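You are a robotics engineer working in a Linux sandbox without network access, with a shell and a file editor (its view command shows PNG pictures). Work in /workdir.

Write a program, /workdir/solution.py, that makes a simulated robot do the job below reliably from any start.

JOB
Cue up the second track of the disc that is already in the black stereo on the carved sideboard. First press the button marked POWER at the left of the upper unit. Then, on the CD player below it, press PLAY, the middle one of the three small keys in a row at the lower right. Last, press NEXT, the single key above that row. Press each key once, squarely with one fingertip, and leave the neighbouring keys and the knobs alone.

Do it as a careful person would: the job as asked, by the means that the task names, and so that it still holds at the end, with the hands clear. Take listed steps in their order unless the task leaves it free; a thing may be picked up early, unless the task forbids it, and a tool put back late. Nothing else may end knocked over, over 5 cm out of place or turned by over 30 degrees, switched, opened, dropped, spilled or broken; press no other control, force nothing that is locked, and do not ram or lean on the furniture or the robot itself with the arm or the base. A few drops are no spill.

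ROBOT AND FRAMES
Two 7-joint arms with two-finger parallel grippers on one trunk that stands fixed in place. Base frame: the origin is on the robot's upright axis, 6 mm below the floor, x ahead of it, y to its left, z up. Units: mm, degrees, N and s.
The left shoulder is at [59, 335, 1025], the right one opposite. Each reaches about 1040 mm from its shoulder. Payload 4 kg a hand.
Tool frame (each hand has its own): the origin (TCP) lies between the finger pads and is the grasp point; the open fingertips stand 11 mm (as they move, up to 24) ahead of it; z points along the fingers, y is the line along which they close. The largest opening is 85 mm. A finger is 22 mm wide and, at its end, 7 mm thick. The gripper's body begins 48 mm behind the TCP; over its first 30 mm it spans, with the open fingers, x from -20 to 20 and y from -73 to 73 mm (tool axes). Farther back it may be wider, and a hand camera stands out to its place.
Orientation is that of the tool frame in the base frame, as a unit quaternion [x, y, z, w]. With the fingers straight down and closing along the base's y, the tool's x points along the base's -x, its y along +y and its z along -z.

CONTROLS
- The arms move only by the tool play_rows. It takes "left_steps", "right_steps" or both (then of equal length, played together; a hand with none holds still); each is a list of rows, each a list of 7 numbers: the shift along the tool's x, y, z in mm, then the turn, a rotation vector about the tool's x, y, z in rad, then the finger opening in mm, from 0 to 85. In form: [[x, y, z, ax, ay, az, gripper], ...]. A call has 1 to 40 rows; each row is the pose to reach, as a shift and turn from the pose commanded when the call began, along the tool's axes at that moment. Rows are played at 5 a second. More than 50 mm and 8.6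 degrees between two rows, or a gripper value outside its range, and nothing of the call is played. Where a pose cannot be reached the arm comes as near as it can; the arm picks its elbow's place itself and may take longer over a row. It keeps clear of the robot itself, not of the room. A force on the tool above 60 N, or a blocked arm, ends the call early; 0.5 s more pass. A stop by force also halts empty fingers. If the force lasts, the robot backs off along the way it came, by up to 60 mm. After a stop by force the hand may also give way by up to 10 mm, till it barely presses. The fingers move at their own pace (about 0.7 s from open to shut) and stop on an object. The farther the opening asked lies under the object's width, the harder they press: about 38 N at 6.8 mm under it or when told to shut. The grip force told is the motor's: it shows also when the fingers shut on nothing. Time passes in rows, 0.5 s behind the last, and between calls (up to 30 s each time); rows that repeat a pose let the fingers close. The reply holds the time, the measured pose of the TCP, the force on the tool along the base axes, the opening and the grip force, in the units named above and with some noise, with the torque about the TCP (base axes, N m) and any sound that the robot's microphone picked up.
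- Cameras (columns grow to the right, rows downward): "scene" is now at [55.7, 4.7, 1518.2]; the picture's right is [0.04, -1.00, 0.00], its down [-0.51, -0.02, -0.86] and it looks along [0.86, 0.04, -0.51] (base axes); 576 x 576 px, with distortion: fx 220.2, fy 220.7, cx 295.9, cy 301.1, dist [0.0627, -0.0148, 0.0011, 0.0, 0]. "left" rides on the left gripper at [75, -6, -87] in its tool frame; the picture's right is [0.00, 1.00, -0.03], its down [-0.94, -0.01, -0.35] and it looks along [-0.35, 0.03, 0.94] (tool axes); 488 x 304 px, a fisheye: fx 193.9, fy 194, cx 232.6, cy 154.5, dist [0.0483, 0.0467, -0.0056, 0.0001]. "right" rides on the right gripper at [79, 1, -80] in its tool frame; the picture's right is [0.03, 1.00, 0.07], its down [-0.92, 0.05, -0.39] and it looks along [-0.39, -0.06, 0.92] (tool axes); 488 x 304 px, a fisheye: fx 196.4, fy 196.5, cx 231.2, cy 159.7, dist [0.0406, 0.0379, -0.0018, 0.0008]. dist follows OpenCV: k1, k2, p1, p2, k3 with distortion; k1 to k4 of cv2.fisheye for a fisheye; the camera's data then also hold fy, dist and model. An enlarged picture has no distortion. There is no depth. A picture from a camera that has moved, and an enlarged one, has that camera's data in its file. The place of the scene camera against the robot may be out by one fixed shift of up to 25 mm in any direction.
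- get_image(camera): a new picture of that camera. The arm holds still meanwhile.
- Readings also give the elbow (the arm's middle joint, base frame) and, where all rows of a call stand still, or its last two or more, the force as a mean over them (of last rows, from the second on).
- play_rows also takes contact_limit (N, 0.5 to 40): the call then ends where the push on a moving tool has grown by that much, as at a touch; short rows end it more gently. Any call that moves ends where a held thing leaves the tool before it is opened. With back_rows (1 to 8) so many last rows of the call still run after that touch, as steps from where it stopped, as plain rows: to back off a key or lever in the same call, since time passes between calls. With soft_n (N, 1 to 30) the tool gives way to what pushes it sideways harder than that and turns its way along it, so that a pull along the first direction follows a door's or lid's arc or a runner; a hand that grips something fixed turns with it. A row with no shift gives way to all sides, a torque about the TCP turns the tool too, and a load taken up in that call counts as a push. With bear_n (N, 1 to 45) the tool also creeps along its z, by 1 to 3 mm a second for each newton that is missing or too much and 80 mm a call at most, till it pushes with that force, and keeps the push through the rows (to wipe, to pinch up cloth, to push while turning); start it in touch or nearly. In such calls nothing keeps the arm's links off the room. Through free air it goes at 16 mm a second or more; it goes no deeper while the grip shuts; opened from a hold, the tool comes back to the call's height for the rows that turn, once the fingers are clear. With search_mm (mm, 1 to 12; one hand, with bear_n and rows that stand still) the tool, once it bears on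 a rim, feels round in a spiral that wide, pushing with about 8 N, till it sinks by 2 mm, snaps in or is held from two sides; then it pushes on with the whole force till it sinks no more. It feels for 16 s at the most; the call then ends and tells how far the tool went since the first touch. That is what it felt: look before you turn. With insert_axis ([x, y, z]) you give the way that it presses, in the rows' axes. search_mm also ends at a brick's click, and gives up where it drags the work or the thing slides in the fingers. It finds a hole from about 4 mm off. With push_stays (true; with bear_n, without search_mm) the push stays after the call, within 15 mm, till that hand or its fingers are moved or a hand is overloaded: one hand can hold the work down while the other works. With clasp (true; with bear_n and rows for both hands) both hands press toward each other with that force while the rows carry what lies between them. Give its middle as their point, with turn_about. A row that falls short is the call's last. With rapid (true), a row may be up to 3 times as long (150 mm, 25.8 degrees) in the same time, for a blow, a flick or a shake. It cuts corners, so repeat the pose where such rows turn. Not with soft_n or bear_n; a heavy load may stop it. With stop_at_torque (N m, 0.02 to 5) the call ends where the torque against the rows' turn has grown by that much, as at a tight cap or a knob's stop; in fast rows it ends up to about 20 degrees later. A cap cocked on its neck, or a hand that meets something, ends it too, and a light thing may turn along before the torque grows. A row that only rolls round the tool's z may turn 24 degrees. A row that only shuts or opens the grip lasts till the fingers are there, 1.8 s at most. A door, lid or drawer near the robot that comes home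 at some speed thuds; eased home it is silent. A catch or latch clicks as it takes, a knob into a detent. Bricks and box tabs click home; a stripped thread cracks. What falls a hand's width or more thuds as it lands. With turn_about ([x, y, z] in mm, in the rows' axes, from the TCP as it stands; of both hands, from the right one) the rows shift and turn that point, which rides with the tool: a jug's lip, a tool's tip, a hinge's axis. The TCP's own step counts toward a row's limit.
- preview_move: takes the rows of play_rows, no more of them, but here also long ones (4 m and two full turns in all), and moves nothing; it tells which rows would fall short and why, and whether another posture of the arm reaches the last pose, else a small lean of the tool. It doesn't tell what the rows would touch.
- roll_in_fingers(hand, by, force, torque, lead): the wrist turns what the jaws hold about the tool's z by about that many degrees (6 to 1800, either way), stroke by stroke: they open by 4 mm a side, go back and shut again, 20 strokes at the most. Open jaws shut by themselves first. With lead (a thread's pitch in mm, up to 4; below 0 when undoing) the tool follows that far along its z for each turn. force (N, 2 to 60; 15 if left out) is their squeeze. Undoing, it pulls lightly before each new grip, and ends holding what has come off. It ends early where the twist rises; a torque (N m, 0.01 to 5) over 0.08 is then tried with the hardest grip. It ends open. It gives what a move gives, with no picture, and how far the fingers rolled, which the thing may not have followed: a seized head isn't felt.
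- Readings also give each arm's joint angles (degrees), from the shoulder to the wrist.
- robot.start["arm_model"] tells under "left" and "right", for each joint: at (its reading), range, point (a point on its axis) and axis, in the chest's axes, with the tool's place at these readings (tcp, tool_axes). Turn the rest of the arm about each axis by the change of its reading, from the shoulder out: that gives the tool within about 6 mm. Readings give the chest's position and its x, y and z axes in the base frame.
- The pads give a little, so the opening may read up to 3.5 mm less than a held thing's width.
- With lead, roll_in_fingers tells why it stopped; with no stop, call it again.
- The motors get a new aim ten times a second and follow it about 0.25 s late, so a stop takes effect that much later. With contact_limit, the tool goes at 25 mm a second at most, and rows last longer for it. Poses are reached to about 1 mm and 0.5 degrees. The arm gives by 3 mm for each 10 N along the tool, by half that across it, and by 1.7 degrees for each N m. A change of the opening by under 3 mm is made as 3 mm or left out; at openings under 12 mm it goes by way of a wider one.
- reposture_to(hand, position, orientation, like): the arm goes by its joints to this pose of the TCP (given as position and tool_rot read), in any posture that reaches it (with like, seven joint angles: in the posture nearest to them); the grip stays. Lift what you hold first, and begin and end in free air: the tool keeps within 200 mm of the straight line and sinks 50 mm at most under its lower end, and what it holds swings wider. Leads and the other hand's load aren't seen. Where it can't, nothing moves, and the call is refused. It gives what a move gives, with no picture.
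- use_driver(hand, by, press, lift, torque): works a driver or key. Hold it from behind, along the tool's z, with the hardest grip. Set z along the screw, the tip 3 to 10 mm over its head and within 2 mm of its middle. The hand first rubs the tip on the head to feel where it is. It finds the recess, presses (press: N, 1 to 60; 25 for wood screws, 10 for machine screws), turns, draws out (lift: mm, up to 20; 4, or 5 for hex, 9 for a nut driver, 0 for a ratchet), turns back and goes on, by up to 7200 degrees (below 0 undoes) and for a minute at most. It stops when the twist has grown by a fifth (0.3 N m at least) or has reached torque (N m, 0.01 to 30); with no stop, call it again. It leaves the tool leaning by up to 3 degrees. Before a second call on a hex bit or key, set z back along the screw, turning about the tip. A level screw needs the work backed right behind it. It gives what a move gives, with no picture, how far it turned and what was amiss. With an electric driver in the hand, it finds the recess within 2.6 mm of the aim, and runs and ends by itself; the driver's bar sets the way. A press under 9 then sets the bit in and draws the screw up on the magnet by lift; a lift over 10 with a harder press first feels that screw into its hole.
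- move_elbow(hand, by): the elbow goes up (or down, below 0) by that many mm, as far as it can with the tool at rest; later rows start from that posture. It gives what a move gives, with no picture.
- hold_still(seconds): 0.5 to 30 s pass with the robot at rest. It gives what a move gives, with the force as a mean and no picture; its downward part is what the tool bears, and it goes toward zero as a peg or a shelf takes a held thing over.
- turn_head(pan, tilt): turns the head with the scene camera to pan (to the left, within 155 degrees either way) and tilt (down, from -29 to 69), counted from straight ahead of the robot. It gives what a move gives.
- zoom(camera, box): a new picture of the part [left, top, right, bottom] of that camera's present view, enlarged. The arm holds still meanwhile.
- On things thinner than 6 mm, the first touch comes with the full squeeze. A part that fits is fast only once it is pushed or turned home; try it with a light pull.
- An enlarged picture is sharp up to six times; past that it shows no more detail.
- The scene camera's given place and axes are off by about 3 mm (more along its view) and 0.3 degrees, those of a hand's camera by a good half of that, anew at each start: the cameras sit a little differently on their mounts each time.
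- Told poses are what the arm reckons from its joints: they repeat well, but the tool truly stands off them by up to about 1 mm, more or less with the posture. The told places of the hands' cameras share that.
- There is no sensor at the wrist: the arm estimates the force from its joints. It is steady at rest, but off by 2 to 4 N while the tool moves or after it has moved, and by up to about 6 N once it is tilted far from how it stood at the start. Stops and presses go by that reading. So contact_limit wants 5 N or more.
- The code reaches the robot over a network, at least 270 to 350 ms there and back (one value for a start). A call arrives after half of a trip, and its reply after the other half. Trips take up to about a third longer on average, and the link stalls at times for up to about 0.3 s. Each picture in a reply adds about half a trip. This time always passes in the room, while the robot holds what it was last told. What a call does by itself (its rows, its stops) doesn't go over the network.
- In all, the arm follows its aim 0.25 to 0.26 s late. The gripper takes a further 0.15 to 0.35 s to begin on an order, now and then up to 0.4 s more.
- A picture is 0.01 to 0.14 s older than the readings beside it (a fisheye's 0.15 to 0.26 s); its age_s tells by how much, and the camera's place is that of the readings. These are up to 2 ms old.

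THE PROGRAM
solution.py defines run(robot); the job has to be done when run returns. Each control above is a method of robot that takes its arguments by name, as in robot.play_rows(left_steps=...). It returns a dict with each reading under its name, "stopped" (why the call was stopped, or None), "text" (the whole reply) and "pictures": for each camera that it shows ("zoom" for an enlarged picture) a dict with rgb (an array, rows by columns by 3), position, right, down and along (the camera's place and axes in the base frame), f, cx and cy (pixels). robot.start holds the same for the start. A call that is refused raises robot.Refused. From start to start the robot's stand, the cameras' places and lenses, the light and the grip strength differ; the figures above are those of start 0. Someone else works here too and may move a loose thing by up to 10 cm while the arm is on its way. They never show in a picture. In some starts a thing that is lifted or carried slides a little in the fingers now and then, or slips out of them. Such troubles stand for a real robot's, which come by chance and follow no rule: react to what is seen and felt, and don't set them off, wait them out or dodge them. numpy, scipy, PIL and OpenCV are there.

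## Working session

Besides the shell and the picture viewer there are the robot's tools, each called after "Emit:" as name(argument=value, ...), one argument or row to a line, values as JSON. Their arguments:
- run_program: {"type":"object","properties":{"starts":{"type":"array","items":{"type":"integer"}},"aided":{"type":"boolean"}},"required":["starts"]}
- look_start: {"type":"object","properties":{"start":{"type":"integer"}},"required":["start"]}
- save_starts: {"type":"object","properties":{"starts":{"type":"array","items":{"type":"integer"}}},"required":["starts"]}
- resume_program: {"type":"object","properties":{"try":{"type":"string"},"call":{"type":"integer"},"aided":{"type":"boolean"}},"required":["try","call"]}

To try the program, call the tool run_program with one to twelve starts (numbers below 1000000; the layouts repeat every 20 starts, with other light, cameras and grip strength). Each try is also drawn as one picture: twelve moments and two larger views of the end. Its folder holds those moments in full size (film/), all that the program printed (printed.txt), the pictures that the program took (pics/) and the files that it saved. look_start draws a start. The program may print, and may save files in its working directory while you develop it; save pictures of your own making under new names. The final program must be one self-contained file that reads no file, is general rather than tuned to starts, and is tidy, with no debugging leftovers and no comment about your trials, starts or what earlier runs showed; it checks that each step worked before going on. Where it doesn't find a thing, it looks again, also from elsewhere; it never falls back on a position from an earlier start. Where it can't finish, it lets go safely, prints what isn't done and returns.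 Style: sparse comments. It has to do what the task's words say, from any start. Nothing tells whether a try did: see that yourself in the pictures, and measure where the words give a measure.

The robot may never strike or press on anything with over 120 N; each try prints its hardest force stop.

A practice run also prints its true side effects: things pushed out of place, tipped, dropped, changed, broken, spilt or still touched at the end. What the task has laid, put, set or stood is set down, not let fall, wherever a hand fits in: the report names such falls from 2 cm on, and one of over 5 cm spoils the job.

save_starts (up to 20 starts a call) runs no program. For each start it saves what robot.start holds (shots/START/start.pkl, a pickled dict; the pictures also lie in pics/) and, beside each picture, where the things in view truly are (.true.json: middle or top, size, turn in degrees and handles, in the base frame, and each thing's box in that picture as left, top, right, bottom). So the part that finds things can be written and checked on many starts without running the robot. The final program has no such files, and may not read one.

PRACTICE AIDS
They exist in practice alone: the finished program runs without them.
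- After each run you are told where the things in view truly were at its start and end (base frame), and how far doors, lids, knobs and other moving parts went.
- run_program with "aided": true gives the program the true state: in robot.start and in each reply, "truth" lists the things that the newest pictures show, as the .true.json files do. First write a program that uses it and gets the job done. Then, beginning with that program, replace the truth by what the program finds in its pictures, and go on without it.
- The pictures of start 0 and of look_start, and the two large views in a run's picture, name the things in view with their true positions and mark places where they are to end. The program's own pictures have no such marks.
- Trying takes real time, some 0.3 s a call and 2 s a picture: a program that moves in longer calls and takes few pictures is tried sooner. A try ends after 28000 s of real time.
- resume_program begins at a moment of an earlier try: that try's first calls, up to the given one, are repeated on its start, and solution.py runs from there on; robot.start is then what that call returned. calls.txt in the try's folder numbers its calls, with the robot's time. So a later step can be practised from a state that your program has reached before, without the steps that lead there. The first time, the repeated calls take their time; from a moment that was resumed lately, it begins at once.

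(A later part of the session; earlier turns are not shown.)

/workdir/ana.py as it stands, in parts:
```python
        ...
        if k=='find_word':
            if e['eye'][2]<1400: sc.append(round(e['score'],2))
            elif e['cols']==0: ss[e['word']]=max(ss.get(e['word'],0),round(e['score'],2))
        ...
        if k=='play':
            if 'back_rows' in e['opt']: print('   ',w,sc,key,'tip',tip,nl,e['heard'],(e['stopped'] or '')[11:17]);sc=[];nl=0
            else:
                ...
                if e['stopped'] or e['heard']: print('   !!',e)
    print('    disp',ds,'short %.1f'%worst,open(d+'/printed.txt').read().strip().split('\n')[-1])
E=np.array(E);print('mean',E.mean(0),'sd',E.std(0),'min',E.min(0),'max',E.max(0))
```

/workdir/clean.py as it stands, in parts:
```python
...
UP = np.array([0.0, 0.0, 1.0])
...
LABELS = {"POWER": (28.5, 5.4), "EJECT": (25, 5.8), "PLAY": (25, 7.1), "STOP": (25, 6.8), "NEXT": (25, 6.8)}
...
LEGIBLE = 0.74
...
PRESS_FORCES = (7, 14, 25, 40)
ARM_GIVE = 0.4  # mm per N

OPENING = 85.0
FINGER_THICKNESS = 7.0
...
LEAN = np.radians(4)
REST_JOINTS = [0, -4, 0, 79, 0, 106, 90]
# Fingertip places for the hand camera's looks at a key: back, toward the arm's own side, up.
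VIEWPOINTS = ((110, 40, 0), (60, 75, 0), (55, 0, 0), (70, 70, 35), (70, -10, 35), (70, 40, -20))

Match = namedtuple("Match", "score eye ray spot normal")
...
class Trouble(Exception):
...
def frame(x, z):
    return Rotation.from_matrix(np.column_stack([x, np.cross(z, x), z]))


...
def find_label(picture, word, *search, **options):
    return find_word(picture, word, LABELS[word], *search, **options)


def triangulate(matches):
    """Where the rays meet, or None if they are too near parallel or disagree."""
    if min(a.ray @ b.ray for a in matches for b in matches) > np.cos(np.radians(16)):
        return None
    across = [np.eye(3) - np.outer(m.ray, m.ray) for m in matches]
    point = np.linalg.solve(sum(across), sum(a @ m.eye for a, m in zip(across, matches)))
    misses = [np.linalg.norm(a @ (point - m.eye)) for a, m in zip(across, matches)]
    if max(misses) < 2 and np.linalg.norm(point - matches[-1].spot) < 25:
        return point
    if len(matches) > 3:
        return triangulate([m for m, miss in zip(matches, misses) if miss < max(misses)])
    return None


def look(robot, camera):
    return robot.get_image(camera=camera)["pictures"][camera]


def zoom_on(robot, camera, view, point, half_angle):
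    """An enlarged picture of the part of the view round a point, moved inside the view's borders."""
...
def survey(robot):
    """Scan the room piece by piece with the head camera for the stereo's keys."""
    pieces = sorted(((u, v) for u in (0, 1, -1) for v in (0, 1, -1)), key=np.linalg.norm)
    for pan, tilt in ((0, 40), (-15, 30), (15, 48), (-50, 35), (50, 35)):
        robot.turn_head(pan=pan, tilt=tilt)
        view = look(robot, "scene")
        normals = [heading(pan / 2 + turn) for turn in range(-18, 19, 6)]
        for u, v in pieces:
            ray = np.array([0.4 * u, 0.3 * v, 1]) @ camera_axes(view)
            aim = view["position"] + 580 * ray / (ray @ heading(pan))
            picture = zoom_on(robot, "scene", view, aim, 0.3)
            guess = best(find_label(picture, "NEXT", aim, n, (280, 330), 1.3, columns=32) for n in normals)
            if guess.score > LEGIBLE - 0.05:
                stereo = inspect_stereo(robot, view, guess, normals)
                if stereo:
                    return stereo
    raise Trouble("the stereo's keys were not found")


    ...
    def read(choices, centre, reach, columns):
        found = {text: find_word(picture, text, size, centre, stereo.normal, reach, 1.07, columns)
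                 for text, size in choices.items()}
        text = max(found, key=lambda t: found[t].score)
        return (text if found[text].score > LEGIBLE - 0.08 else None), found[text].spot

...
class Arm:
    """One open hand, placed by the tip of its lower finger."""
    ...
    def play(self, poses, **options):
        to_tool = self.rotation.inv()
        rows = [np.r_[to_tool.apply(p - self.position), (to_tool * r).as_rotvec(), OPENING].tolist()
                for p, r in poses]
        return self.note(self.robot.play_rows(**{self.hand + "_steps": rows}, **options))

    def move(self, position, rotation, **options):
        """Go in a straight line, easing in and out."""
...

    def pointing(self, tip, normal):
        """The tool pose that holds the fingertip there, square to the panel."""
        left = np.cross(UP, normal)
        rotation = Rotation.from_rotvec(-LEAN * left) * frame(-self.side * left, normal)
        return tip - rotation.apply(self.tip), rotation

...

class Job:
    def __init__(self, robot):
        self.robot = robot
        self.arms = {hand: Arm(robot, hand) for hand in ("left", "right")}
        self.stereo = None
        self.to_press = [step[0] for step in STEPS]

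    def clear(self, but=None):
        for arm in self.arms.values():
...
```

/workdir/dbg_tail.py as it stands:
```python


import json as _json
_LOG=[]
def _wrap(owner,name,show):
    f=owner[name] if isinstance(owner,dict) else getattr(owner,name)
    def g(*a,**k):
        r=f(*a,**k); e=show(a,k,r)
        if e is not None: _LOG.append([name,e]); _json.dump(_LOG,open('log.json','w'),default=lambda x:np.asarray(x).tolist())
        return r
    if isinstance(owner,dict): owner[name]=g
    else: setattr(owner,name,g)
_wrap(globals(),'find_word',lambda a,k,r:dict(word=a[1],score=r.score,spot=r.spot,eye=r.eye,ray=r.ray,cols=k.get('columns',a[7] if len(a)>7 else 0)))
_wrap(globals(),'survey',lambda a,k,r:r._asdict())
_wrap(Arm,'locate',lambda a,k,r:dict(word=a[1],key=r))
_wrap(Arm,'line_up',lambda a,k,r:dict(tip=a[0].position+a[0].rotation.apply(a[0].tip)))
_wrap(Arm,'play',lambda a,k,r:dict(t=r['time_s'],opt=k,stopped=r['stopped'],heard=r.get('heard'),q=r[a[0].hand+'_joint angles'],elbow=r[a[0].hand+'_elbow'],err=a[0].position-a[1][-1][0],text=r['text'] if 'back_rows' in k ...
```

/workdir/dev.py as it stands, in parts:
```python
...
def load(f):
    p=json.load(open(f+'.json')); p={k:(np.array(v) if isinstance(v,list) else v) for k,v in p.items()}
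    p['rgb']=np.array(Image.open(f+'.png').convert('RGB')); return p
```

View /workdir/runs/007_start5/film.png

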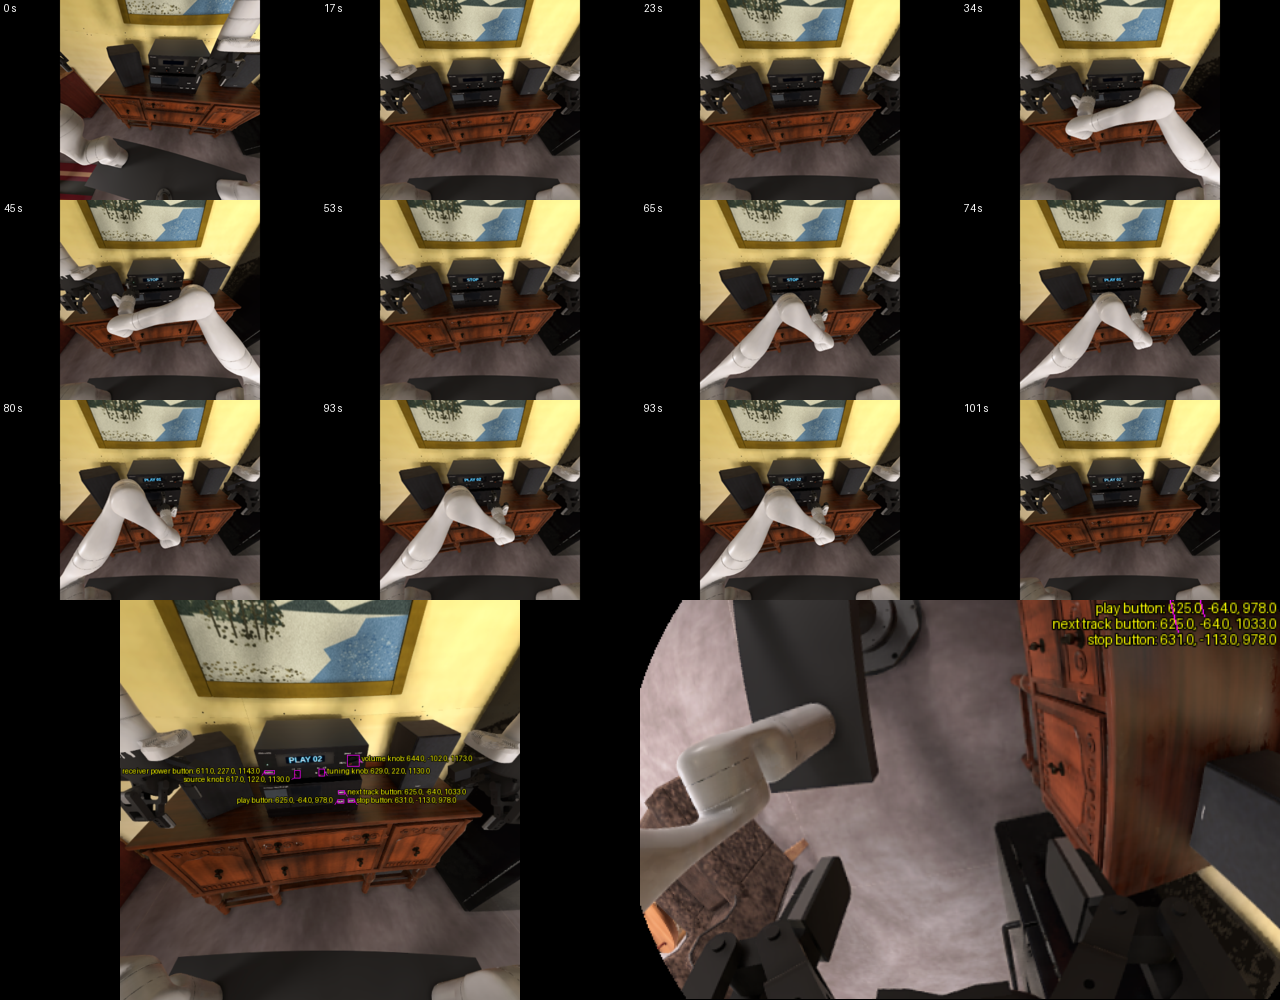

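```bash
cd /workdir; python3 -c "
import json
for s in (1,13):
  for k,e in json.load(open(f'runs/007_start{s}/log.json')):
    if k=='play' and e['text']: print(e['stopped'],[l for l in e['text'].split('\n') if not l.startswith(('left','right','chest','head'))],e['err'])
"
python3 - <<'EOF'
s=open('/workdir/clean.py').read()
def rep(a,b):
    global s
    assert s.count(a)==1,a
    s=s.replace(a,b)
rep('''# Fingertip places for the hand camera's looks at a key: back, toward the arm's own side, up.
VIEWPOINTS = ((110, 40, 0), (60, 75, 0), (55, 0, 0), (70, 70, 35), (70, -10, 35), (70, 40, -20))
''','''# Fingertip places for the hand camera's looks at a key: back, toward the arm's own side, up, wrist roll.
VIEWPOINTS = ((110, 40, 10, 0), (60, 75, 0, 0), (65, -40, 10, 80), (55, 0, 0, 0),
              (70, 70, 35, 0), (70, 0, 10, 50), (70, -10, 35, 0), (70, 40, -15, 0))
''')
a=s.index('def triangulate');b=s.index('def look(')
s=s[:a]+'''def triangulate(sightings):
    """Where the rays of (match, tool rotation) pairs meet, or None if they are too alike or disagree.

    The camera's error on its mount, which turns with the wrist, is fitted along with the point.
    """
    rays = np.array([match.ray for match, _ in sightings])
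    if len(rays) < 2 or (rays @ rays.T).min() > np.cos(np.radians(16)):
        return None
    rows, targets = [], []
    for match, rotation in sightings:
        across = np.eye(3) - np.outer(match.ray, match.ray)
        rows.append(np.hstack([across, -across @ rotation.as_matrix()]))
        targets.append(across @ match.eye)
    small_error = 0.15 * np.eye(6)[3:]
    fit = np.linalg.lstsq(np.vstack(rows + [small_error]), np.hstack(targets + [np.zeros(3)]), rcond=None)[0]
    misses = [np.linalg.norm(row @ fit - target) for row, target in zip(rows, targets)]
    if max(misses) < 2 and np.linalg.norm(fit[:3] - sightings[-1][0].spot) < 25:
        return fit[:3]
    if len(sightings) > 3:
        return triangulate([s for s, miss in zip(sightings, misses) if miss < max(misses)])
    return None


'''+s[b:]
a=s.index('    def pointing');b=s.index('class Job')
s=s[:a]+'''    def pointing(self, tip, normal, roll=0):
        """The tool pose that holds the fingertip there, square to the panel; roll lifts the camera."""
        left = np.cross(UP, normal)
        to_camera = -self.side * left * np.cos(np.radians(roll)) + UP * np.sin(np.radians(roll))
        rotation = Rotation.from_rotvec(-LEAN * left) * frame(to_camera, normal)
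        return tip - rotation.apply(self.tip), rotation

    def locate(self, word, guess, normal):
        """The middle of a key's face, from its label as the hand camera sees it from several places."""
        self.facing = normal
        aside = self.side * np.cross(UP, normal)
        sightings, key = [], None
        for back, across, up, roll in VIEWPOINTS:
            if not sightings:
                back, roll = VIEWPOINTS[0][0], 0
            self.move(*self.pointing(guess - back * normal + across * aside + up * UP, normal, roll))
            half_angle, reach, spread = (0.3, 25, 1.2) if sightings else (0.45, 80, 1.5)
            picture = zoom_on(self.robot, self.hand, look(self.robot, self.hand), guess, half_angle)
            match = find_label(picture, word, guess, normal, (reach, reach), spread)
            if match.score < LEGIBLE or reads_otherwise(picture, word, match):
                continue
            sightings.append((match, self.rotation))
            key = triangulate(sightings)
            if key is not None and len(sightings) >= 4:
                break
            guess = match.spot if key is None else key
        if key is None:
            raise Trouble(f"the hand camera did not make out {word}")
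        return key

    def line_up(self, key, normal):
        self.move(*self.pointing(key - 40 * normal, normal))
        near = key - STANDOFF * normal
        for _ in range(4):
            self.move(*self.pointing(near, normal), contact_limit=10)
            error = np.linalg.norm(np.cross(self.position + self.rotation.apply(self.tip) - near, normal))
            if error < 0.8:
                return
        if error > 2.5:
            raise Trouble("the fingertip could not be lined up with the key")

    def press(self, key, normal, force):
        """One slow stroke to the key's stop and straight back out; tells whether it clicked."""
        depths = np.linspace(1 - STANDOFF, 12 + ARM_GIVE * force, 32)
        stroke = self.play([self.pointing(key + depth * normal, normal) for depth in depths], contact_limit=force)
        self.move(self.position - 50 * normal, self.rotation)
        return "click" in str(stroke.get("heard"))


'''+s[b:]
rep('''ARM_GIVE = 0.4  # mm per N
''','''ARM_GIVE = 0.4  # mm per N
STANDOFF = 15
''')
rep('''def triangulate(''','''def reads_otherwise(picture, word, match):
    """Whether another label fits the matched place better."""
    return any(find_label(picture, other, match.spot, match.normal, (4, 3), 1.07).score > match.score
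               for other in LABELS if other != word)


def triangulate(''')
rep('for u in (0, 1, -1) for v in (0, 1, -1)','for v in (0, 1, -1) for u in (0, 1, -1)')
open('/workdir/clean.py','w').write(s)
s=open('/workdir/dbg_tail.py').read()
s=s.replace("'back_rows' in k","len(a[1])==32 and 'contact_limit' in k").replace("dict(word=a[1],score","dict(reach=a[5],word=a[1],score")
open('/workdir/dbg_tail.py','w').write(s)
s=open('/workdir/ana.py').read()
s=s.replace("'back_rows' in e['opt']","e['text']").replace("if e['eye'][2]<1400: sc","if e['reach'][0]==4: rival=max(rival,e['score'])\n            elif e['eye'][2]<1400: sc").replace("nl=0\n    for","nl=0;rival=0\n    for").replace("'short %.1f'%worst","'short %.1f rival %.2f'%(worst,rival)")
open('/workdir/ana.py','w').write(s)
EOF
cat clean.py dbg_tail.py > solution.py
```

```text
None ['time_s: 46.2', 'a touch in row 20; it went on from row 24', 'heard: click'] [-7.904942396863589, 0.9436071699030038, 0.6618599509777141]
None ['time_s: 76.2', 'a touch in row 17; it went on from row 24', 'heard: click'] [-10.978888310062644, 1.123875337499527, 0.28330683059198236]
None ['time_s: 94.7', 'a touch in row 16; it went on from row 24', 'heard: click'] [-11.438750766614135, 1.4783257560555683, 0.21360400791149914]
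None ['time_s: 35.6', 'a touch in row 17; it went on from row 24', 'heard: click'] [-9.605275810254966, 1.3097548730603137, 0.9768595957380057]
None ['time_s: 67.9', 'a touch in row 20; it went on from row 24', 'heard: click'] [-7.127598456123678, 0.8921597981149034, 0.4552362707675002]
None ['time_s: 87.5', 'a touch in row 23; it went on from row 24', 'heard: click'] [-5.455628073574417, 0.5404079967192672, -0.3837773271518472]
```

Emit:
run_program(
  starts=[1,4,5,13],
)

```text
start 1: the program ran to its end; ended at 140 s after 67 calls; force stops 0; side effects: none; picture: runs/008_start1/film.png
truly, at the start (base frame, mm): receiver power button middle [708.0, 94.0, 1159.0], slid to -0.0 (shut 0.0, open 4.0); play button middle [655.0, -192.0, 994.0], slid to -0.0 (shut 0.0, open 4.0); next track button middle [655.0, -192.0, 1049.0], slid to -0.0 (shut 0.0, open 4.0); volume knob middle [664.0, -234.0, 1189.0], turned to 0.0 degrees (shut 0.0, open 210.0); tuning knob middle [679.0, -109.0, 1146.0], turned to 0.0 degrees (shut 0.0, open 210.0); source knob middle [690.0, -10.0, 1146.0], turned to 0.0 degrees (shut 0.0, open 60.0); stop button middle [649.0, -242.0, 994.0], slid to -0.0 (shut 0.0, open 4.0); eject button middle [661.0, -143.0, 994.0], slid to -0.0 (shut 0.0, open 4.0)
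truly, at the end (base frame, mm): receiver power button middle [708.0, 94.0, 1159.0], slid to -0.0 (shut 0.0, open 4.0); play button middle [655.0, -192.0, 994.0], slid to -0.0 (shut 0.0, open 4.0); next track button middle [655.0, -192.0, 1049.0], slid to -0.0 (shut 0.0, open 4.0); volume knob middle [664.0, -234.0, 1189.0], turned to 0.0 degrees (shut 0.0, open 210.0); stop button middle [649.0, -242.0, 994.0], slid to -0.0 (shut 0.0, open 4.0); tuning knob middle [679.0, -109.0, 1146.0], turned to 0.0 degrees (shut 0.0, open 210.0); eject button middle [661.0, -143.0, 994.0], slid to -0.0 (shut 0.0, open 4.0)
truly, parts that move: receiver power button slides from 0 (shut) to 4 (open) mm: -0 at the start, -0 to 3.5 on the way, -0 at the end; play button slides from 0 (shut) to 4 (open) mm: -0 at the start, -0 to 3.6 on the way, -0 at the end; next track button slides from 0 (shut) to 4 (open) mm: -0 at the start, -0 to 4 on the way, -0 at the end; volume knob turns from 0 (shut) to 210 (open) degrees: 0 at the start, 0 to 0 on the way, 0 at the end; tuning knob turns from 0 (shut) to 210 (open) degrees: 0 at the start, 0 to 0 on the way, 0 at the end; source knob turns from 0 (shut) to 60 (open) degrees: 0 at the start, 0 to 0 on the way, 0 at the end; stop button slides from 0 (shut) to 4 (open) mm: -0 at the start, -0 to -0 on the way, -0 at the end; eject button slides from 0 (shut) to 4 (open) mm: -0 at the start, -0 to -0 on the way, -0 at the end
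POWER: click, display STOP
PLAY: click, display PLAY 01
NEXT: click, display PLAY 02
The second track is cued.

start 4: the program ran to its end; ended at 157 s after 71 calls; force stops 0; side effects: none; picture: runs/008_start4/film.png
truly, at the start (base frame, mm): receiver power button middle [616.0, 70.0, 1159.0], slid to -0.0 (shut 0.0, open 4.0); play button middle [580.0, -218.0, 994.0], slid to -0.0 (shut 0.0, open 4.0); next track button middle [580.0, -218.0, 1049.0], slid to -0.0 (shut 0.0, open 4.0); volume knob middle [591.0, -259.0, 1189.0], turned to 0.0 degrees (shut 0.0, open 210.0); tuning knob middle [598.0, -134.0, 1146.0], turned to 0.0 degrees (shut 0.0, open 210.0); source knob middle [604.0, -34.0, 1146.0], turned to 0.0 degrees (shut 0.0, open 60.0); stop button middle [577.0, -268.0, 994.0], slid to -0.0 (shut 0.0, open 4.0); eject button middle [582.0, -168.0, 994.0], slid to -0.0 (shut 0.0, open 4.0)
truly, at the end (base frame, mm): receiver power button middle [616.0, 70.0, 1159.0], slid to -0.0 (shut 0.0, open 4.0); play button middle [580.0, -218.0, 994.0], slid to -0.0 (shut 0.0, open 4.0); next track button middle [580.0, -218.0, 1049.0], slid to -0.0 (shut 0.0, open 4.0); volume knob middle [591.0, -259.0, 1189.0], turned to 0.0 degrees (shut 0.0, open 210.0); stop button middle [577.0, -268.0, 994.0], slid to -0.0 (shut 0.0, open 4.0); tuning knob middle [598.0, -134.0, 1146.0], turned to 0.0 degrees (shut 0.0, open 210.0); eject button middle [582.0, -168.0, 994.0], slid to -0.0 (shut 0.0, open 4.0); source knob middle [604.0, -34.0, 1146.0], turned to 0.0 degrees (shut 0.0, open 60.0)
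truly, parts that move: receiver power button slides from 0 (shut) to 4 (open) mm: -0 at the start, -0 to 3.9 on the way, -0 at the end; play button slides from 0 (shut) to 4 (open) mm: -0 at the start, -0 to 3.2 on the way, -0 at the end; next track button slides from 0 (shut) to 4 (open) mm: -0 at the start, -0 to 2.2 on the way, -0 at the end; volume knob turns from 0 (shut) to 210 (open) degrees: 0 at the start, 0 to 0 on the way, 0 at the end; tuning knob turns from 0 (shut) to 210 (open) degrees: 0 at the start, 0 to 0 on the way, 0 at the end; source knob turns from 0 (shut) to 60 (open) degrees: 0 at the start, 0 to 0 on the way, 0 at the end; stop button slides from 0 (shut) to 4 (open) mm: -0 at the start, -0 to -0 on the way, -0 at the end; eject button slides from 0 (shut) to 4 (open) mm: -0 at the start, -0 to -0 on the way, -0 at the end
POWER: click, display STOP
PLAY: click, display PLAY 01
NEXT: click, display PLAY 02
The second track is cued.

start 5: the program ran to its end; ended at 131 s after 65 calls; force stops 0; side effects: none; picture: runs/008_start5/film.png
truly, at the start (base frame, mm): receiver power button middle [611.0, 227.0, 1143.0], slid to -0.0 (shut 0.0, open 4.0); play button middle [625.0, -64.0, 978.0], slid to -0.0 (shut 0.0, open 4.0); next track button middle [625.0, -64.0, 1033.0], slid to -0.0 (shut 0.0, open 4.0); volume knob middle [644.0, -102.0, 1173.0], turned to 0.0 degrees (shut 0.0, open 210.0); tuning knob middle [629.0, 22.0, 1130.0], turned to 0.0 degrees (shut 0.0, open 210.0); source knob middle [617.0, 122.0, 1130.0], turned to 0.0 degrees (shut 0.0, open 60.0); stop button middle [631.0, -113.0, 978.0], slid to -0.0 (shut 0.0, open 4.0); eject button middle [619.0, -14.0, 978.0], slid to -0.0 (shut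 0.0, open 4.0)
truly, at the end (base frame, mm): receiver power button middle [611.0, 227.0, 1143.0], slid to -0.0 (shut 0.0, open 4.0); play button middle [625.0, -64.0, 978.0], slid to -0.0 (shut 0.0, open 4.0); next track button middle [625.0, -64.0, 1033.0], slid to -0.0 (shut 0.0, open 4.0); source knob middle [617.0, 122.0, 1130.0], turned to 0.0 degrees (shut 0.0, open 60.0); volume knob middle [644.0, -102.0, 1173.0], turned to 0.0 degrees (shut 0.0, open 210.0); tuning knob middle [629.0, 22.0, 1130.0], turned to 0.0 degrees (shut 0.0, open 210.0); stop button middle [631.0, -113.0, 978.0], slid to -0.0 (shut 0.0, open 4.0)
truly, parts that move: receiver power button slides from 0 (shut) to 4 (open) mm: -0 at the start, -0 to 3.7 on the way, -0 at the end; play button slides from 0 (shut) to 4 (open) mm: -0 at the start, -0 to 4 on the way, -0 at the end; next track button slides from 0 (shut) to 4 (open) mm: -0 at the start, -0 to 3.5 on the way, -0 at the end; volume knob turns from 0 (shut) to 210 (open) degrees: 0 at the start, 0 to 0 on the way, 0 at the end; tuning knob turns from 0 (shut) to 210 (open) degrees: 0 at the start, 0 to 0 on the way, 0 at the end; source knob turns from 0 (shut) to 60 (open) degrees: 0 at the start, 0 to 0 on the way, 0 at the end; stop button slides from 0 (shut) to 4 (open) mm: -0 at the start, -0 to -0 on the way, -0 at the end; eject button slides from 0 (shut) to 4 (open) mm: -0 at the start, -0 to -0 on the way, -0 at the end
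POWER: click, display STOP
PLAY: click, display PLAY 01
NEXT: click, display PLAY 02
The second track is cued.

start 13: the program ran to its end; ended at 130 s after 68 calls; force stops 0; side effects: none; picture: runs/008_start13/film.png
truly, at the start (base frame, mm): play button middle [656.0, -207.0, 975.0], slid to -0.0 (shut 0.0, open 4.0); next track button middle [656.0, -207.0, 1030.0], slid to -0.0 (shut 0.0, open 4.0); volume knob middle [666.0, -249.0, 1170.0], turned to 0.0 degrees (shut 0.0, open 210.0); source knob middle [691.0, -25.0, 1127.0], turned to 0.0 degrees (shut 0.0, open 60.0); tuning knob middle [680.0, -124.0, 1127.0], turned to 0.0 degrees (shut 0.0, open 210.0); stop button middle [651.0, -257.0, 975.0], slid to -0.0 (shut 0.0, open 4.0); eject button middle [662.0, -158.0, 975.0], slid to -0.0 (shut 0.0, open 4.0)
truly, at the end (base frame, mm): receiver power button middle [708.0, 79.0, 1140.0], slid to -0.0 (shut 0.0, open 4.0); play button middle [656.0, -207.0, 975.0], slid to -0.0 (shut 0.0, open 4.0); next track button middle [656.0, -207.0, 1030.0], slid to -0.0 (shut 0.0, open 4.0); volume knob middle [666.0, -249.0, 1170.0], turned to 0.0 degrees (shut 0.0, open 210.0); stop button middle [651.0, -257.0, 975.0], slid to -0.0 (shut 0.0, open 4.0); tuning knob middle [680.0, -124.0, 1127.0], turned to 0.0 degrees (shut 0.0, open 210.0); eject button middle [662.0, -158.0, 975.0], slid to -0.0 (shut 0.0, open 4.0)
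truly, parts that move: play button slides from 0 (shut) to 4 (open) mm: -0 at the start, -0 to 3.9 on the way, -0 at the end; next track button slides from 0 (shut) to 4 (open) mm: -0 at the start, -0 to 4 on the way, -0 at the end; volume knob turns from 0 (shut) to 210 (open) degrees: 0 at the start, 0 to 0 on the way, 0 at the end; source knob turns from 0 (shut) to 60 (open) degrees: 0 at the start, 0 to 0 on the way, 0 at the end; tuning knob turns from 0 (shut) to 210 (open) degrees: 0 at the start, 0 to 0 on the way, 0 at the end; stop button slides from 0 (shut) to 4 (open) mm: -0 at the start, -0 to -0 on the way, -0 at the end; eject button slides from 0 (shut) to 4 (open) mm: -0 at the start, -0 to -0 on the way, -0 at the end; receiver power button slides from 0 (shut) to 4 (open) mm: -0 at the start, -0 to 2.9 on the way, -0 at the end
POWER: click, display STOP
PLAY: click, display PLAY 01
NEXT: click, display PLAY 02
The second track is cued.
```

```bash
cd /workdir; python3 ana.py 008
```

```text
1 survey [ 11.3  -7.3 -12.3] [-12.3 -14.6  -0.9] yaw -0.4 [0.89, 0.91, 0.88, 0.9, 0.91]
    POWER [0.93, 0.94, 0.94, 0.89] [ 0.7 -0.6  0.8] tip [-13.9  -0.6   1.4] 3 click row 26
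    PLAY [0.9, 0.92, 0.91, 0.92] [ 4.3 -0.3  0.3] tip [-11.3  -0.6   0.5] 1 click row 22
    NEXT [0.9, 0.92, 0.93, 0.91] [5.1 0.1 0.3] tip [-9.2 -0.4  0.5] 1 click row 23
    disp [0.89, 0.81, 0.75, 0.72, 0.91, 0.73] short 5.0 rival 0.70 The second track is cued.
4 survey [  7.9 -14.6 -10.9] [ -3.4 -17.8  -5.4] yaw 0.0 [0.85, 0.88, 0.82, 0.87, 0.91]
    POWER [0.92, 0.93, 0.93, 0.9] [ 3.8 -0.2  0.9] tip [-12.2   0.3   0.5] 3 click row 23
    PLAY [0.92, 0.92, 0.92, 0.91] [ 1.4 -0.5  0.1] tip [-12.6  -1.0   0.3] 1 click row 30
    NEXT [0.94, 0.9, 0.94, 0.92] [2.0 0.0 0.2] tip [-13.0  -0.5   0.8] 4 click row 25
    disp [0.89, 0.81, 0.74, 0.72, 0.9, 0.73] short 1.7 rival 0.68 The second track is cued.
5 survey [ 32.9  -3.9 -14.1] [ 12.2 -10.4  -2.7] yaw -0.3 [0.91, 0.91, 0.89, 0.93, 0.91]
    POWER [0.9, 0.92, 0.92, 0.9] [ 0.7  0.2 -0.2] tip [-14.7   0.9  -0.0] 1 click row 25
    PLAY [0.93, 0.91, 0.91, 0.92] [ 1.8 -0.2 -0.6] tip [-12.3   0.2  -0.8] 1 click row 26
    NEXT [0.92, 0.93, 0.9, 0.89] [ 0.6 -0.1 -0.2] tip [-14.3  -0.0  -0.2] 1 click row 27
    disp [0.91, 0.82, 0.75, 0.7, 0.91, 0.73] short 3.2 rival 0.67 The second track is cued.
13 survey [-0.7 15.0  8.0] [ 2.2 14.1  4.9] yaw 0.0 [0.89, 0.9, 0.88, 0.92, 0.91]
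    POWER [0.93, 0.91, 0.93, 0.91] [ 0.2 -0.5 -0.8] tip [-15.4  -0.9  -0.1] 2 click row 27
    PLAY [0.92, 0.91, 0.91, 0.91] [-1.0  0.5 -1.2] tip [-16.3   0.6  -1.2] 3 click row 29
    NEXT [0.91, 0.9, 0.92, 0.91] [-0.3  0.8 -1.0] tip [-16.2   1.3  -1.2] 1 click row 28
    disp [0.92, 0.82, 0.74, 0.72, 0.92, 0.73] short 2.2 rival 0.68 The second track is cued.
mean [-13.4  -0.1   0.0] sd [2.0 0.7 0.8] min [-16.3  -1.0  -1.2] max [-9.2  1.3  1.4]
```

```bash
cd /workdir; python3 - <<'EOF'
s=open('/workdir/clean.py').read()
a='''        stroke = self.play([self.pointing(key + depth * normal, normal) for depth in depths], contact_limit=force)
'''
b='''        poses = [self.pointing(key + depth * normal, normal) for depth in (*depths, depths[-1] - 1)]
        stroke = self.play(poses, contact_limit=force, back_rows=1)
'''
assert a in s
open('/workdir/clean.py','w').write(s.replace(a,b))
s=open('/workdir/dbg_tail.py').read()
open('/workdir/dbg_tail.py','w').write(s.replace("len(a[1])==32 and 'contact_limit' in k","'back_rows' in k"))
EOF
cat > fault_tail.py <<'EOF'

_run=run
def run(robot):
    g=globals(); mode={351.5:'short',343.6:'survey',332.4:'hand',321.9:'never'}[robot.start['right_position'][0]]
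    print('fault',mode); seen={}
    if mode=='short':
        p=Arm.press
        def press(s,key,n,force): return p(s,key-(15*n if force==7 else 0),n,force)
        Arm.press=press
    if mode=='survey':
        f=g['inspect_stereo']
        def insp(robot,view,guess,normals):
            r=f(robot,view,guess,normals); print('inspect',view['along'].round(2),round(guess.score,2),r and r.keys['POWER'].round())
            return r if view['along'][1]<-0.4 else None
        g['inspect_stereo']=insp
    if mode in('hand','never'):
        f=g['reads_otherwise']
        def ro(pic,word,m):
            seen[word]=seen.get(word,0)+1
            if mode=='never': return word=='PLAY'
            return (word=='POWER' and seen[word]<=8) or (word=='PLAY' and seen[word] in (1,2)) or (word=='NEXT' and seen[word] in (2,3,4,5)) or f(pic,word,m)
        g['reads_otherwise']=ro
    _run(robot)
EOF
cat clean.py dbg_tail.py fault_tail.py > solution.py
```

```text
(no output)
```

Emit:
run_program(
  starts=[6,7,8,9],
  aided=true,
)

```text
start 6: the program ran to its end; ended at 260 s after 133 calls; force stops 0; side effects: none; picture: runs/009_start6/film.png
truly, at the start (base frame, mm): receiver power button middle [683.0, 195.0, 1147.0], slid to -0.0 (shut 0.0, open 4.0); play button middle [675.0, -95.0, 982.0], slid to -0.0 (shut 0.0, open 4.0); next track button middle [675.0, -95.0, 1037.0], slid to -0.0 (shut 0.0, open 4.0); volume knob middle [691.0, -135.0, 1177.0], turned to 0.0 degrees (shut 0.0, open 210.0); source knob middle [681.0, 90.0, 1134.0], turned to 0.0 degrees (shut 0.0, open 60.0); tuning knob middle [685.0, -10.0, 1134.0], turned to 0.0 degrees (shut 0.0, open 210.0); stop button middle [678.0, -145.0, 982.0], slid to -0.0 (shut 0.0,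 open 4.0); eject button middle [673.0, -45.0, 982.0], slid to -0.0 (shut 0.0, open 4.0)
truly, at the end (base frame, mm): receiver power button middle [683.0, 195.0, 1147.0], slid to -0.0 (shut 0.0, open 4.0); play button middle [675.0, -95.0, 982.0], slid to -0.0 (shut 0.0, open 4.0); next track button middle [675.0, -95.0, 1037.0], slid to -0.0 (shut 0.0, open 4.0); volume knob middle [691.0, -135.0, 1177.0], turned to 0.0 degrees (shut 0.0, open 210.0); source knob middle [681.0, 90.0, 1134.0], turned to 0.0 degrees (shut 0.0, open 60.0)
truly, parts that move: receiver power button slides from 0 (shut) to 4 (open) mm: -0 at the start, -0 to 4 on the way, -0 at the end; play button slides from 0 (shut) to 4 (open) mm: -0 at the start, -0 to 3.2 on the way, -0 at the end; next track button slides from 0 (shut) to 4 (open) mm: -0 at the start, -0 to 4 on the way, -0 at the end; volume knob turns from 0 (shut) to 210 (open) degrees: 0 at the start, 0 to 0 on the way, 0 at the end; source knob turns from 0 (shut) to 60 (open) degrees: 0 at the start, 0 to 0 on the way, 0 at the end; tuning knob turns from 0 (shut) to 210 (open) degrees: 0 at the start, 0 to 0 on the way, 0 at the end; stop button slides from 0 (shut) to 4 (open) mm: -0 at the start, -0 to -0 on the way, -0 at the end; eject button slides from 0 (shut) to 4 (open) mm: -0 at the start, -0 to -0 on the way, -0 at the end
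fault short
POWER: no click, display unreadable
POWER: click, display STOP
PLAY: no click, display STOP
PLAY: click, display PLAY 01
NEXT: no click, display PLAY 01
NEXT: click, display PLAY 02
The second track is cued.

start 7: the program ran to its end; ended at 236 s after 81 calls; force stops 0; side effects: none; picture: runs/009_start7/film.png
truly, at the start (base frame, mm): receiver power button middle [647.0, 163.0, 1144.0], slid to -0.0 (shut 0.0, open 4.0); play button middle [643.0, -127.0, 979.0], slid to -0.0 (shut 0.0, open 4.0); next track button middle [643.0, -127.0, 1034.0], slid to -0.0 (shut 0.0, open 4.0); volume knob middle [659.0, -166.0, 1174.0], turned to 0.0 degrees (shut 0.0, open 210.0); tuning knob middle [652.0, -42.0, 1131.0], turned to 0.0 degrees (shut 0.0, open 210.0); source knob middle [646.0, 58.0, 1131.0], turned to 0.0 degrees (shut 0.0, open 60.0); stop button middle [645.0, -177.0, 979.0], slid to -0.0 (shut 0.0, open 4.0); eject button middle [640.0, -77.0, 979.0], slid to -0.0 (shut 0.0, open 4.0)
truly, at the end (base frame, mm): receiver power button middle [647.0, 163.0, 1144.0], slid to -0.0 (shut 0.0, open 4.0); play button middle [643.0, -127.0, 979.0], slid to -0.0 (shut 0.0, open 4.0); next track button middle [643.0, -127.0, 1034.0], slid to -0.0 (shut 0.0, open 4.0); stop button middle [645.0, -177.0, 979.0], slid to -0.0 (shut 0.0, open 4.0); source knob middle [646.0, 58.0, 1131.0], turned to 0.0 degrees (shut 0.0, open 60.0); tuning knob middle [652.0, -42.0, 1131.0], turned to 0.0 degrees (shut 0.0, open 210.0)
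truly, parts that move: receiver power button slides from 0 (shut) to 4 (open) mm: -0 at the start, -0 to -0 on the way, -0 at the end; play button slides from 0 (shut) to 4 (open) mm: -0 at the start, -0 to -0 on the way, -0 at the end; next track button slides from 0 (shut) to 4 (open) mm: -0 at the start, -0 to -0 on the way, -0 at the end; volume knob turns from 0 (shut) to 210 (open) degrees: 0 at the start, 0 to 0 on the way, 0 at the end; tuning knob turns from 0 (shut) to 210 (open) degrees: 0 at the start, 0 to 0 on the way, 0 at the end; source knob turns from 0 (shut) to 60 (open) degrees: 0 at the start, 0 to 0 on the way, 0 at the end; stop button slides from 0 (shut) to 4 (open) mm: -0 at the start, -0 to -0 on the way, -0 at the end; eject button slides from 0 (shut) to 4 (open) mm: -0 at the start, -0 to -0 on the way, -0 at the end
fault survey
inspect [ 0.76  0.   -0.64] 0.88 [ 651.  181. 1142.]
inspect [ 0.76  0.   -0.64] 0.87 [ 651.  181. 1142.]
inspect [ 0.76  0.   -0.64] 0.72 None
inspect [ 0.76  0.   -0.64] 0.91 [ 667.  186. 1133.]
inspect [ 0.76  0.   -0.64] 0.91 [ 652.  181. 1141.]
inspect [ 0.76  0.   -0.64] 0.72 None
inspect [ 0.84 -0.22 -0.5 ] 0.93 [ 661.  183. 1136.]
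inspect [ 0.84 -0.22 -0.5 ] 0.72 None
inspect [ 0.84 -0.22 -0.5 ] 0.9 [ 653.  180. 1141.]
inspect [ 0.84 -0.22 -0.5 ] 0.72 None
inspect [ 0.64  0.17 -0.74] 0.72 None
inspect [ 0.64  0.17 -0.74] 0.89 [ 642.  180. 1146.]
inspect [ 0.64  0.17 -0.74] 0.71 None
inspect [ 0.64  0.17 -0.74] 0.71 None
inspect [ 0.64  0.17 -0.74] 0.7 None
inspect [ 0.64  0.17 -0.74] 0.91 [ 656.  184. 1139.]
Not done: POWER, PLAY, NEXT (the stereo's keys were not found)

start 8: the program ran to its end; ended at 204 s after 115 calls; force stops 0; side effects: none; picture: runs/009_start8/film.png
truly, at the start (base frame, mm): receiver power button middle [686.0, 103.0, 1148.0], slid to -0.0 (shut 0.0, open 4.0); play button middle [660.0, -187.0, 982.0], slid to -0.0 (shut 0.0, open 4.0); next track button middle [660.0, -187.0, 1038.0], slid to -0.0 (shut 0.0, open 4.0); volume knob middle [673.0, -227.0, 1178.0], turned to 0.0 degrees (shut 0.0, open 210.0); tuning knob middle [676.0, -102.0, 1134.0], turned to 0.0 degrees (shut 0.0, open 210.0); source knob middle [678.0, -2.0, 1134.0], turned to 0.0 degrees (shut 0.0, open 60.0); eject button middle [661.0, -137.0, 982.0], slid to -0.0 (shut 0.0, open 4.0); stop button middle [659.0, -237.0, 982.0], slid to -0.0 (shut 0.0, open 4.0)
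truly, at the end (base frame, mm): receiver power button middle [686.0, 103.0, 1148.0], slid to -0.0 (shut 0.0, open 4.0); play button middle [660.0, -187.0, 982.0], slid to -0.0 (shut 0.0, open 4.0); next track button middle [660.0, -187.0, 1038.0], slid to -0.0 (shut 0.0, open 4.0); volume knob middle [673.0, -227.0, 1178.0], turned to 0.0 degrees (shut 0.0, open 210.0); stop button middle [659.0, -237.0, 982.0], slid to -0.0 (shut 0.0, open 4.0); tuning knob middle [676.0, -102.0, 1134.0], turned to 0.0 degrees (shut 0.0, open 210.0)
truly, parts that move: receiver power button slides from 0 (shut) to 4 (open) mm: -0 at the start, -0 to 3.9 on the way, -0 at the end; play button slides from 0 (shut) to 4 (open) mm: -0 at the start, -0 to 3.8 on the way, -0 at the end; next track button slides from 0 (shut) to 4 (open) mm: -0 at the start, -0 to 3.5 on the way, -0 at the end; volume knob turns from 0 (shut) to 210 (open) degrees: 0 at the start, 0 to 0 on the way, 0 at the end; tuning knob turns from 0 (shut) to 210 (open) degrees: 0 at the start, 0 to 0 on the way, 0 at the end; source knob turns from 0 (shut) to 60 (open) degrees: 0 at the start, 0 to 0 on the way, 0 at the end; eject button slides from 0 (shut) to 4 (open) mm: -0 at the start, -0 to -0 on the way, -0 at the end; stop button slides from 0 (shut) to 4 (open) mm: -0 at the start, -0 to -0 on the way, -0 at the end
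fault hand
POWER: click, display STOP
PLAY: click, display PLAY 01
NEXT: click, display PLAY 02
The second track is cued.

start 9: the program ran to its end; ended at 200 s after 117 calls; force stops 0; side effects: none; picture: runs/009_start9/film.png
truly, at the start (base frame, mm): receiver power button middle [631.0, 84.0, 1150.0], slid to -0.0 (shut 0.0, open 4.0); play button middle [607.0, -206.0, 985.0], slid to -0.0 (shut 0.0, open 4.0); next track button middle [607.0, -206.0, 1040.0], slid to -0.0 (shut 0.0, open 4.0); volume knob middle [620.0, -246.0, 1180.0], turned to 0.0 degrees (shut 0.0, open 210.0); tuning knob middle [622.0, -121.0, 1138.0], turned to 0.0 degrees (shut 0.0, open 210.0); source knob middle [623.0, -21.0, 1138.0], turned to 0.0 degrees (shut 0.0, open 60.0); eject button middle [608.0, -156.0, 985.0], slid to -0.0 (shut 0.0, open 4.0); stop button middle [606.0, -256.0, 985.0], slid to -0.0 (shut 0.0, open 4.0)
truly, at the end (base frame, mm): receiver power button middle [631.0, 84.0, 1150.0], slid to -0.0 (shut 0.0, open 4.0); play button middle [607.0, -206.0, 985.0], slid to -0.0 (shut 0.0, open 4.0); next track button middle [607.0, -206.0, 1040.0], slid to -0.0 (shut 0.0, open 4.0); volume knob middle [620.0, -246.0, 1180.0], turned to 0.0 degrees (shut 0.0, open 210.0); tuning knob middle [622.0, -121.0, 1138.0], turned to 0.0 degrees (shut 0.0, open 210.0); stop button middle [606.0, -256.0, 985.0], slid to -0.0 (shut 0.0, open 4.0); eject button middle [608.0, -156.0, 985.0], slid to -0.0 (shut 0.0, open 4.0); source knob middle [623.0, -21.0, 1138.0], turned to 0.0 degrees (shut 0.0, open 60.0)
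truly, parts that move: receiver power button slides from 0 (shut) to 4 (open) mm: -0 at the start, -0 to 3.5 on the way, -0 at the end; play button slides from 0 (shut) to 4 (open) mm: -0 at the start, -0 to -0 on the way, -0 at the end; next track button slides from 0 (shut) to 4 (open) mm: -0 at the start, -0 to -0 on the way, -0 at the end; volume knob turns from 0 (shut) to 210 (open) degrees: 0 at the start, 0 to 0 on the way, 0 at the end; tuning knob turns from 0 (shut) to 210 (open) degrees: 0 at the start, 0 to 0 on the way, 0 at the end; source knob turns from 0 (shut) to 60 (open) degrees: 0 at the start, 0 to 0 on the way, 0 at the end; eject button slides from 0 (shut) to 4 (open) mm: -0 at the start, -0 to -0 on the way, -0 at the end; stop button slides from 0 (shut) to 4 (open) mm: -0 at the start, -0 to -0 on the way, -0 at the end
fault never
POWER: click, display STOP
Not done: PLAY, NEXT (the hand camera did not make out PLAY)
```

```bash
cd /workdir; cp clean.py solution.py; python3 ana.py 009
```

```text
6 survey [31.5  9.7 -5.0] [23.0  6.7 -2.6] yaw -0.0 [0.91, 0.92, 0.87, 0.91, 0.92]
    POWER [0.93, 0.92, 0.92, 0.93] [-0.4  0.2 -0.7] tip [-15.4  -0.1  -0.5] 1 None 
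    POWER [0.92, 0.92, 0.93, 0.93] [-0.4  0.3 -0.8] tip [-15.6  -0.4  -0.9] 2 click 
    PLAY [0.91, 0.91, 0.91, 0.89] [-0.9  0.3 -0.9] tip [-16.1   0.6  -1.0] 1 None 
    PLAY [0.91, 0.91, 0.91, 0.92] [-1.4  0.1 -0.9] tip [-16.7  -0.0  -0.3] 1 click 
    NEXT [0.91, 0.89, 0.91, 0.9] [-2.1  0.5 -0.2] tip [-17.1   0.1   0.2] 2 None 
    NEXT [0.88, 0.91, 0.93, 0.9] [-2.8  0.7 -0.1] tip [-17.9   1.3  -0.1] 1 click 
    disp [0.92, 0.82, 0.74, 0.92, 0.82, 0.74, 0.92, 0.82, 0.74, 0.72, 0.93, 0.73] short 6.4 rival 0.67 The second track is cued.
    disp [] short 0.0 rival 0.00 Not done: POWER, PLAY, NEXT (the stereo's keys were not found)
8 survey [17.2  8.5  3.0] [11.2  6.7  7.2] yaw 0.0 [0.91, 0.92, 0.88, 0.93, 0.94]
8 survey [17.2  8.5  2.9] [11.2  6.7  7.2] yaw 0.0 [0.91, 0.92, 0.88, 0.93, 0.94]
    POWER [0.9, 0.9, 0.91, 0.9, 0.9, 0.91, 0.91, 0.89, 0.89, 0.92, 0.9, 0.91] [-0.1 -0.4 -0.5] tip [-15.7   0.1   0.1] 1 click 
    PLAY [0.93, 0.91, 0.91, 0.91, 0.9, 0.92] [-3.8  0.3  0.1] tip [-18.4   0.6  -0.2] 1 click 
    NEXT [0.91, 0.9, 0.91, 0.91, 0.92, 0.92, 0.91, 0.92] [-3.5  0.7 -1.0] tip [-17.6   1.0  -1.1] 1 click row 33
    disp [0.9, 0.82, 0.75, 0.72, 0.9, 0.75] short 2.3 rival 0.68 The second track is cued.
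9 survey [24.1 -0.5 -3.0] [25.3 -3.4 -8.0] yaw -0.6 [0.91, 0.92, 0.89, 0.9, 0.91]
    POWER [0.93, 0.93, 0.94, 0.92] [ 0.5 -0.1  1.5] tip [-14.6  -0.4   1.6] 1 click 
9 survey [24.1 -0.5 -3.0] [25.3 -3.4 -8.0] yaw -0.6 [0.91, 0.92, 0.89, 0.9, 0.91]
9 survey [24.1 -0.5 -3.0] [25.3 -3.4 -8.0] yaw -0.6 [0.91, 0.92, 0.89, 0.9, 0.91]
    disp [] short 2.5 rival 0.00 Not done: PLAY, NEXT (the hand camera did not make out PLAY)
mean [-16.5   0.3  -0.2] sd [1.2 0.6 0.8] min [-18.4  -0.4  -1.1] max [-14.6   1.3   1.6]
```

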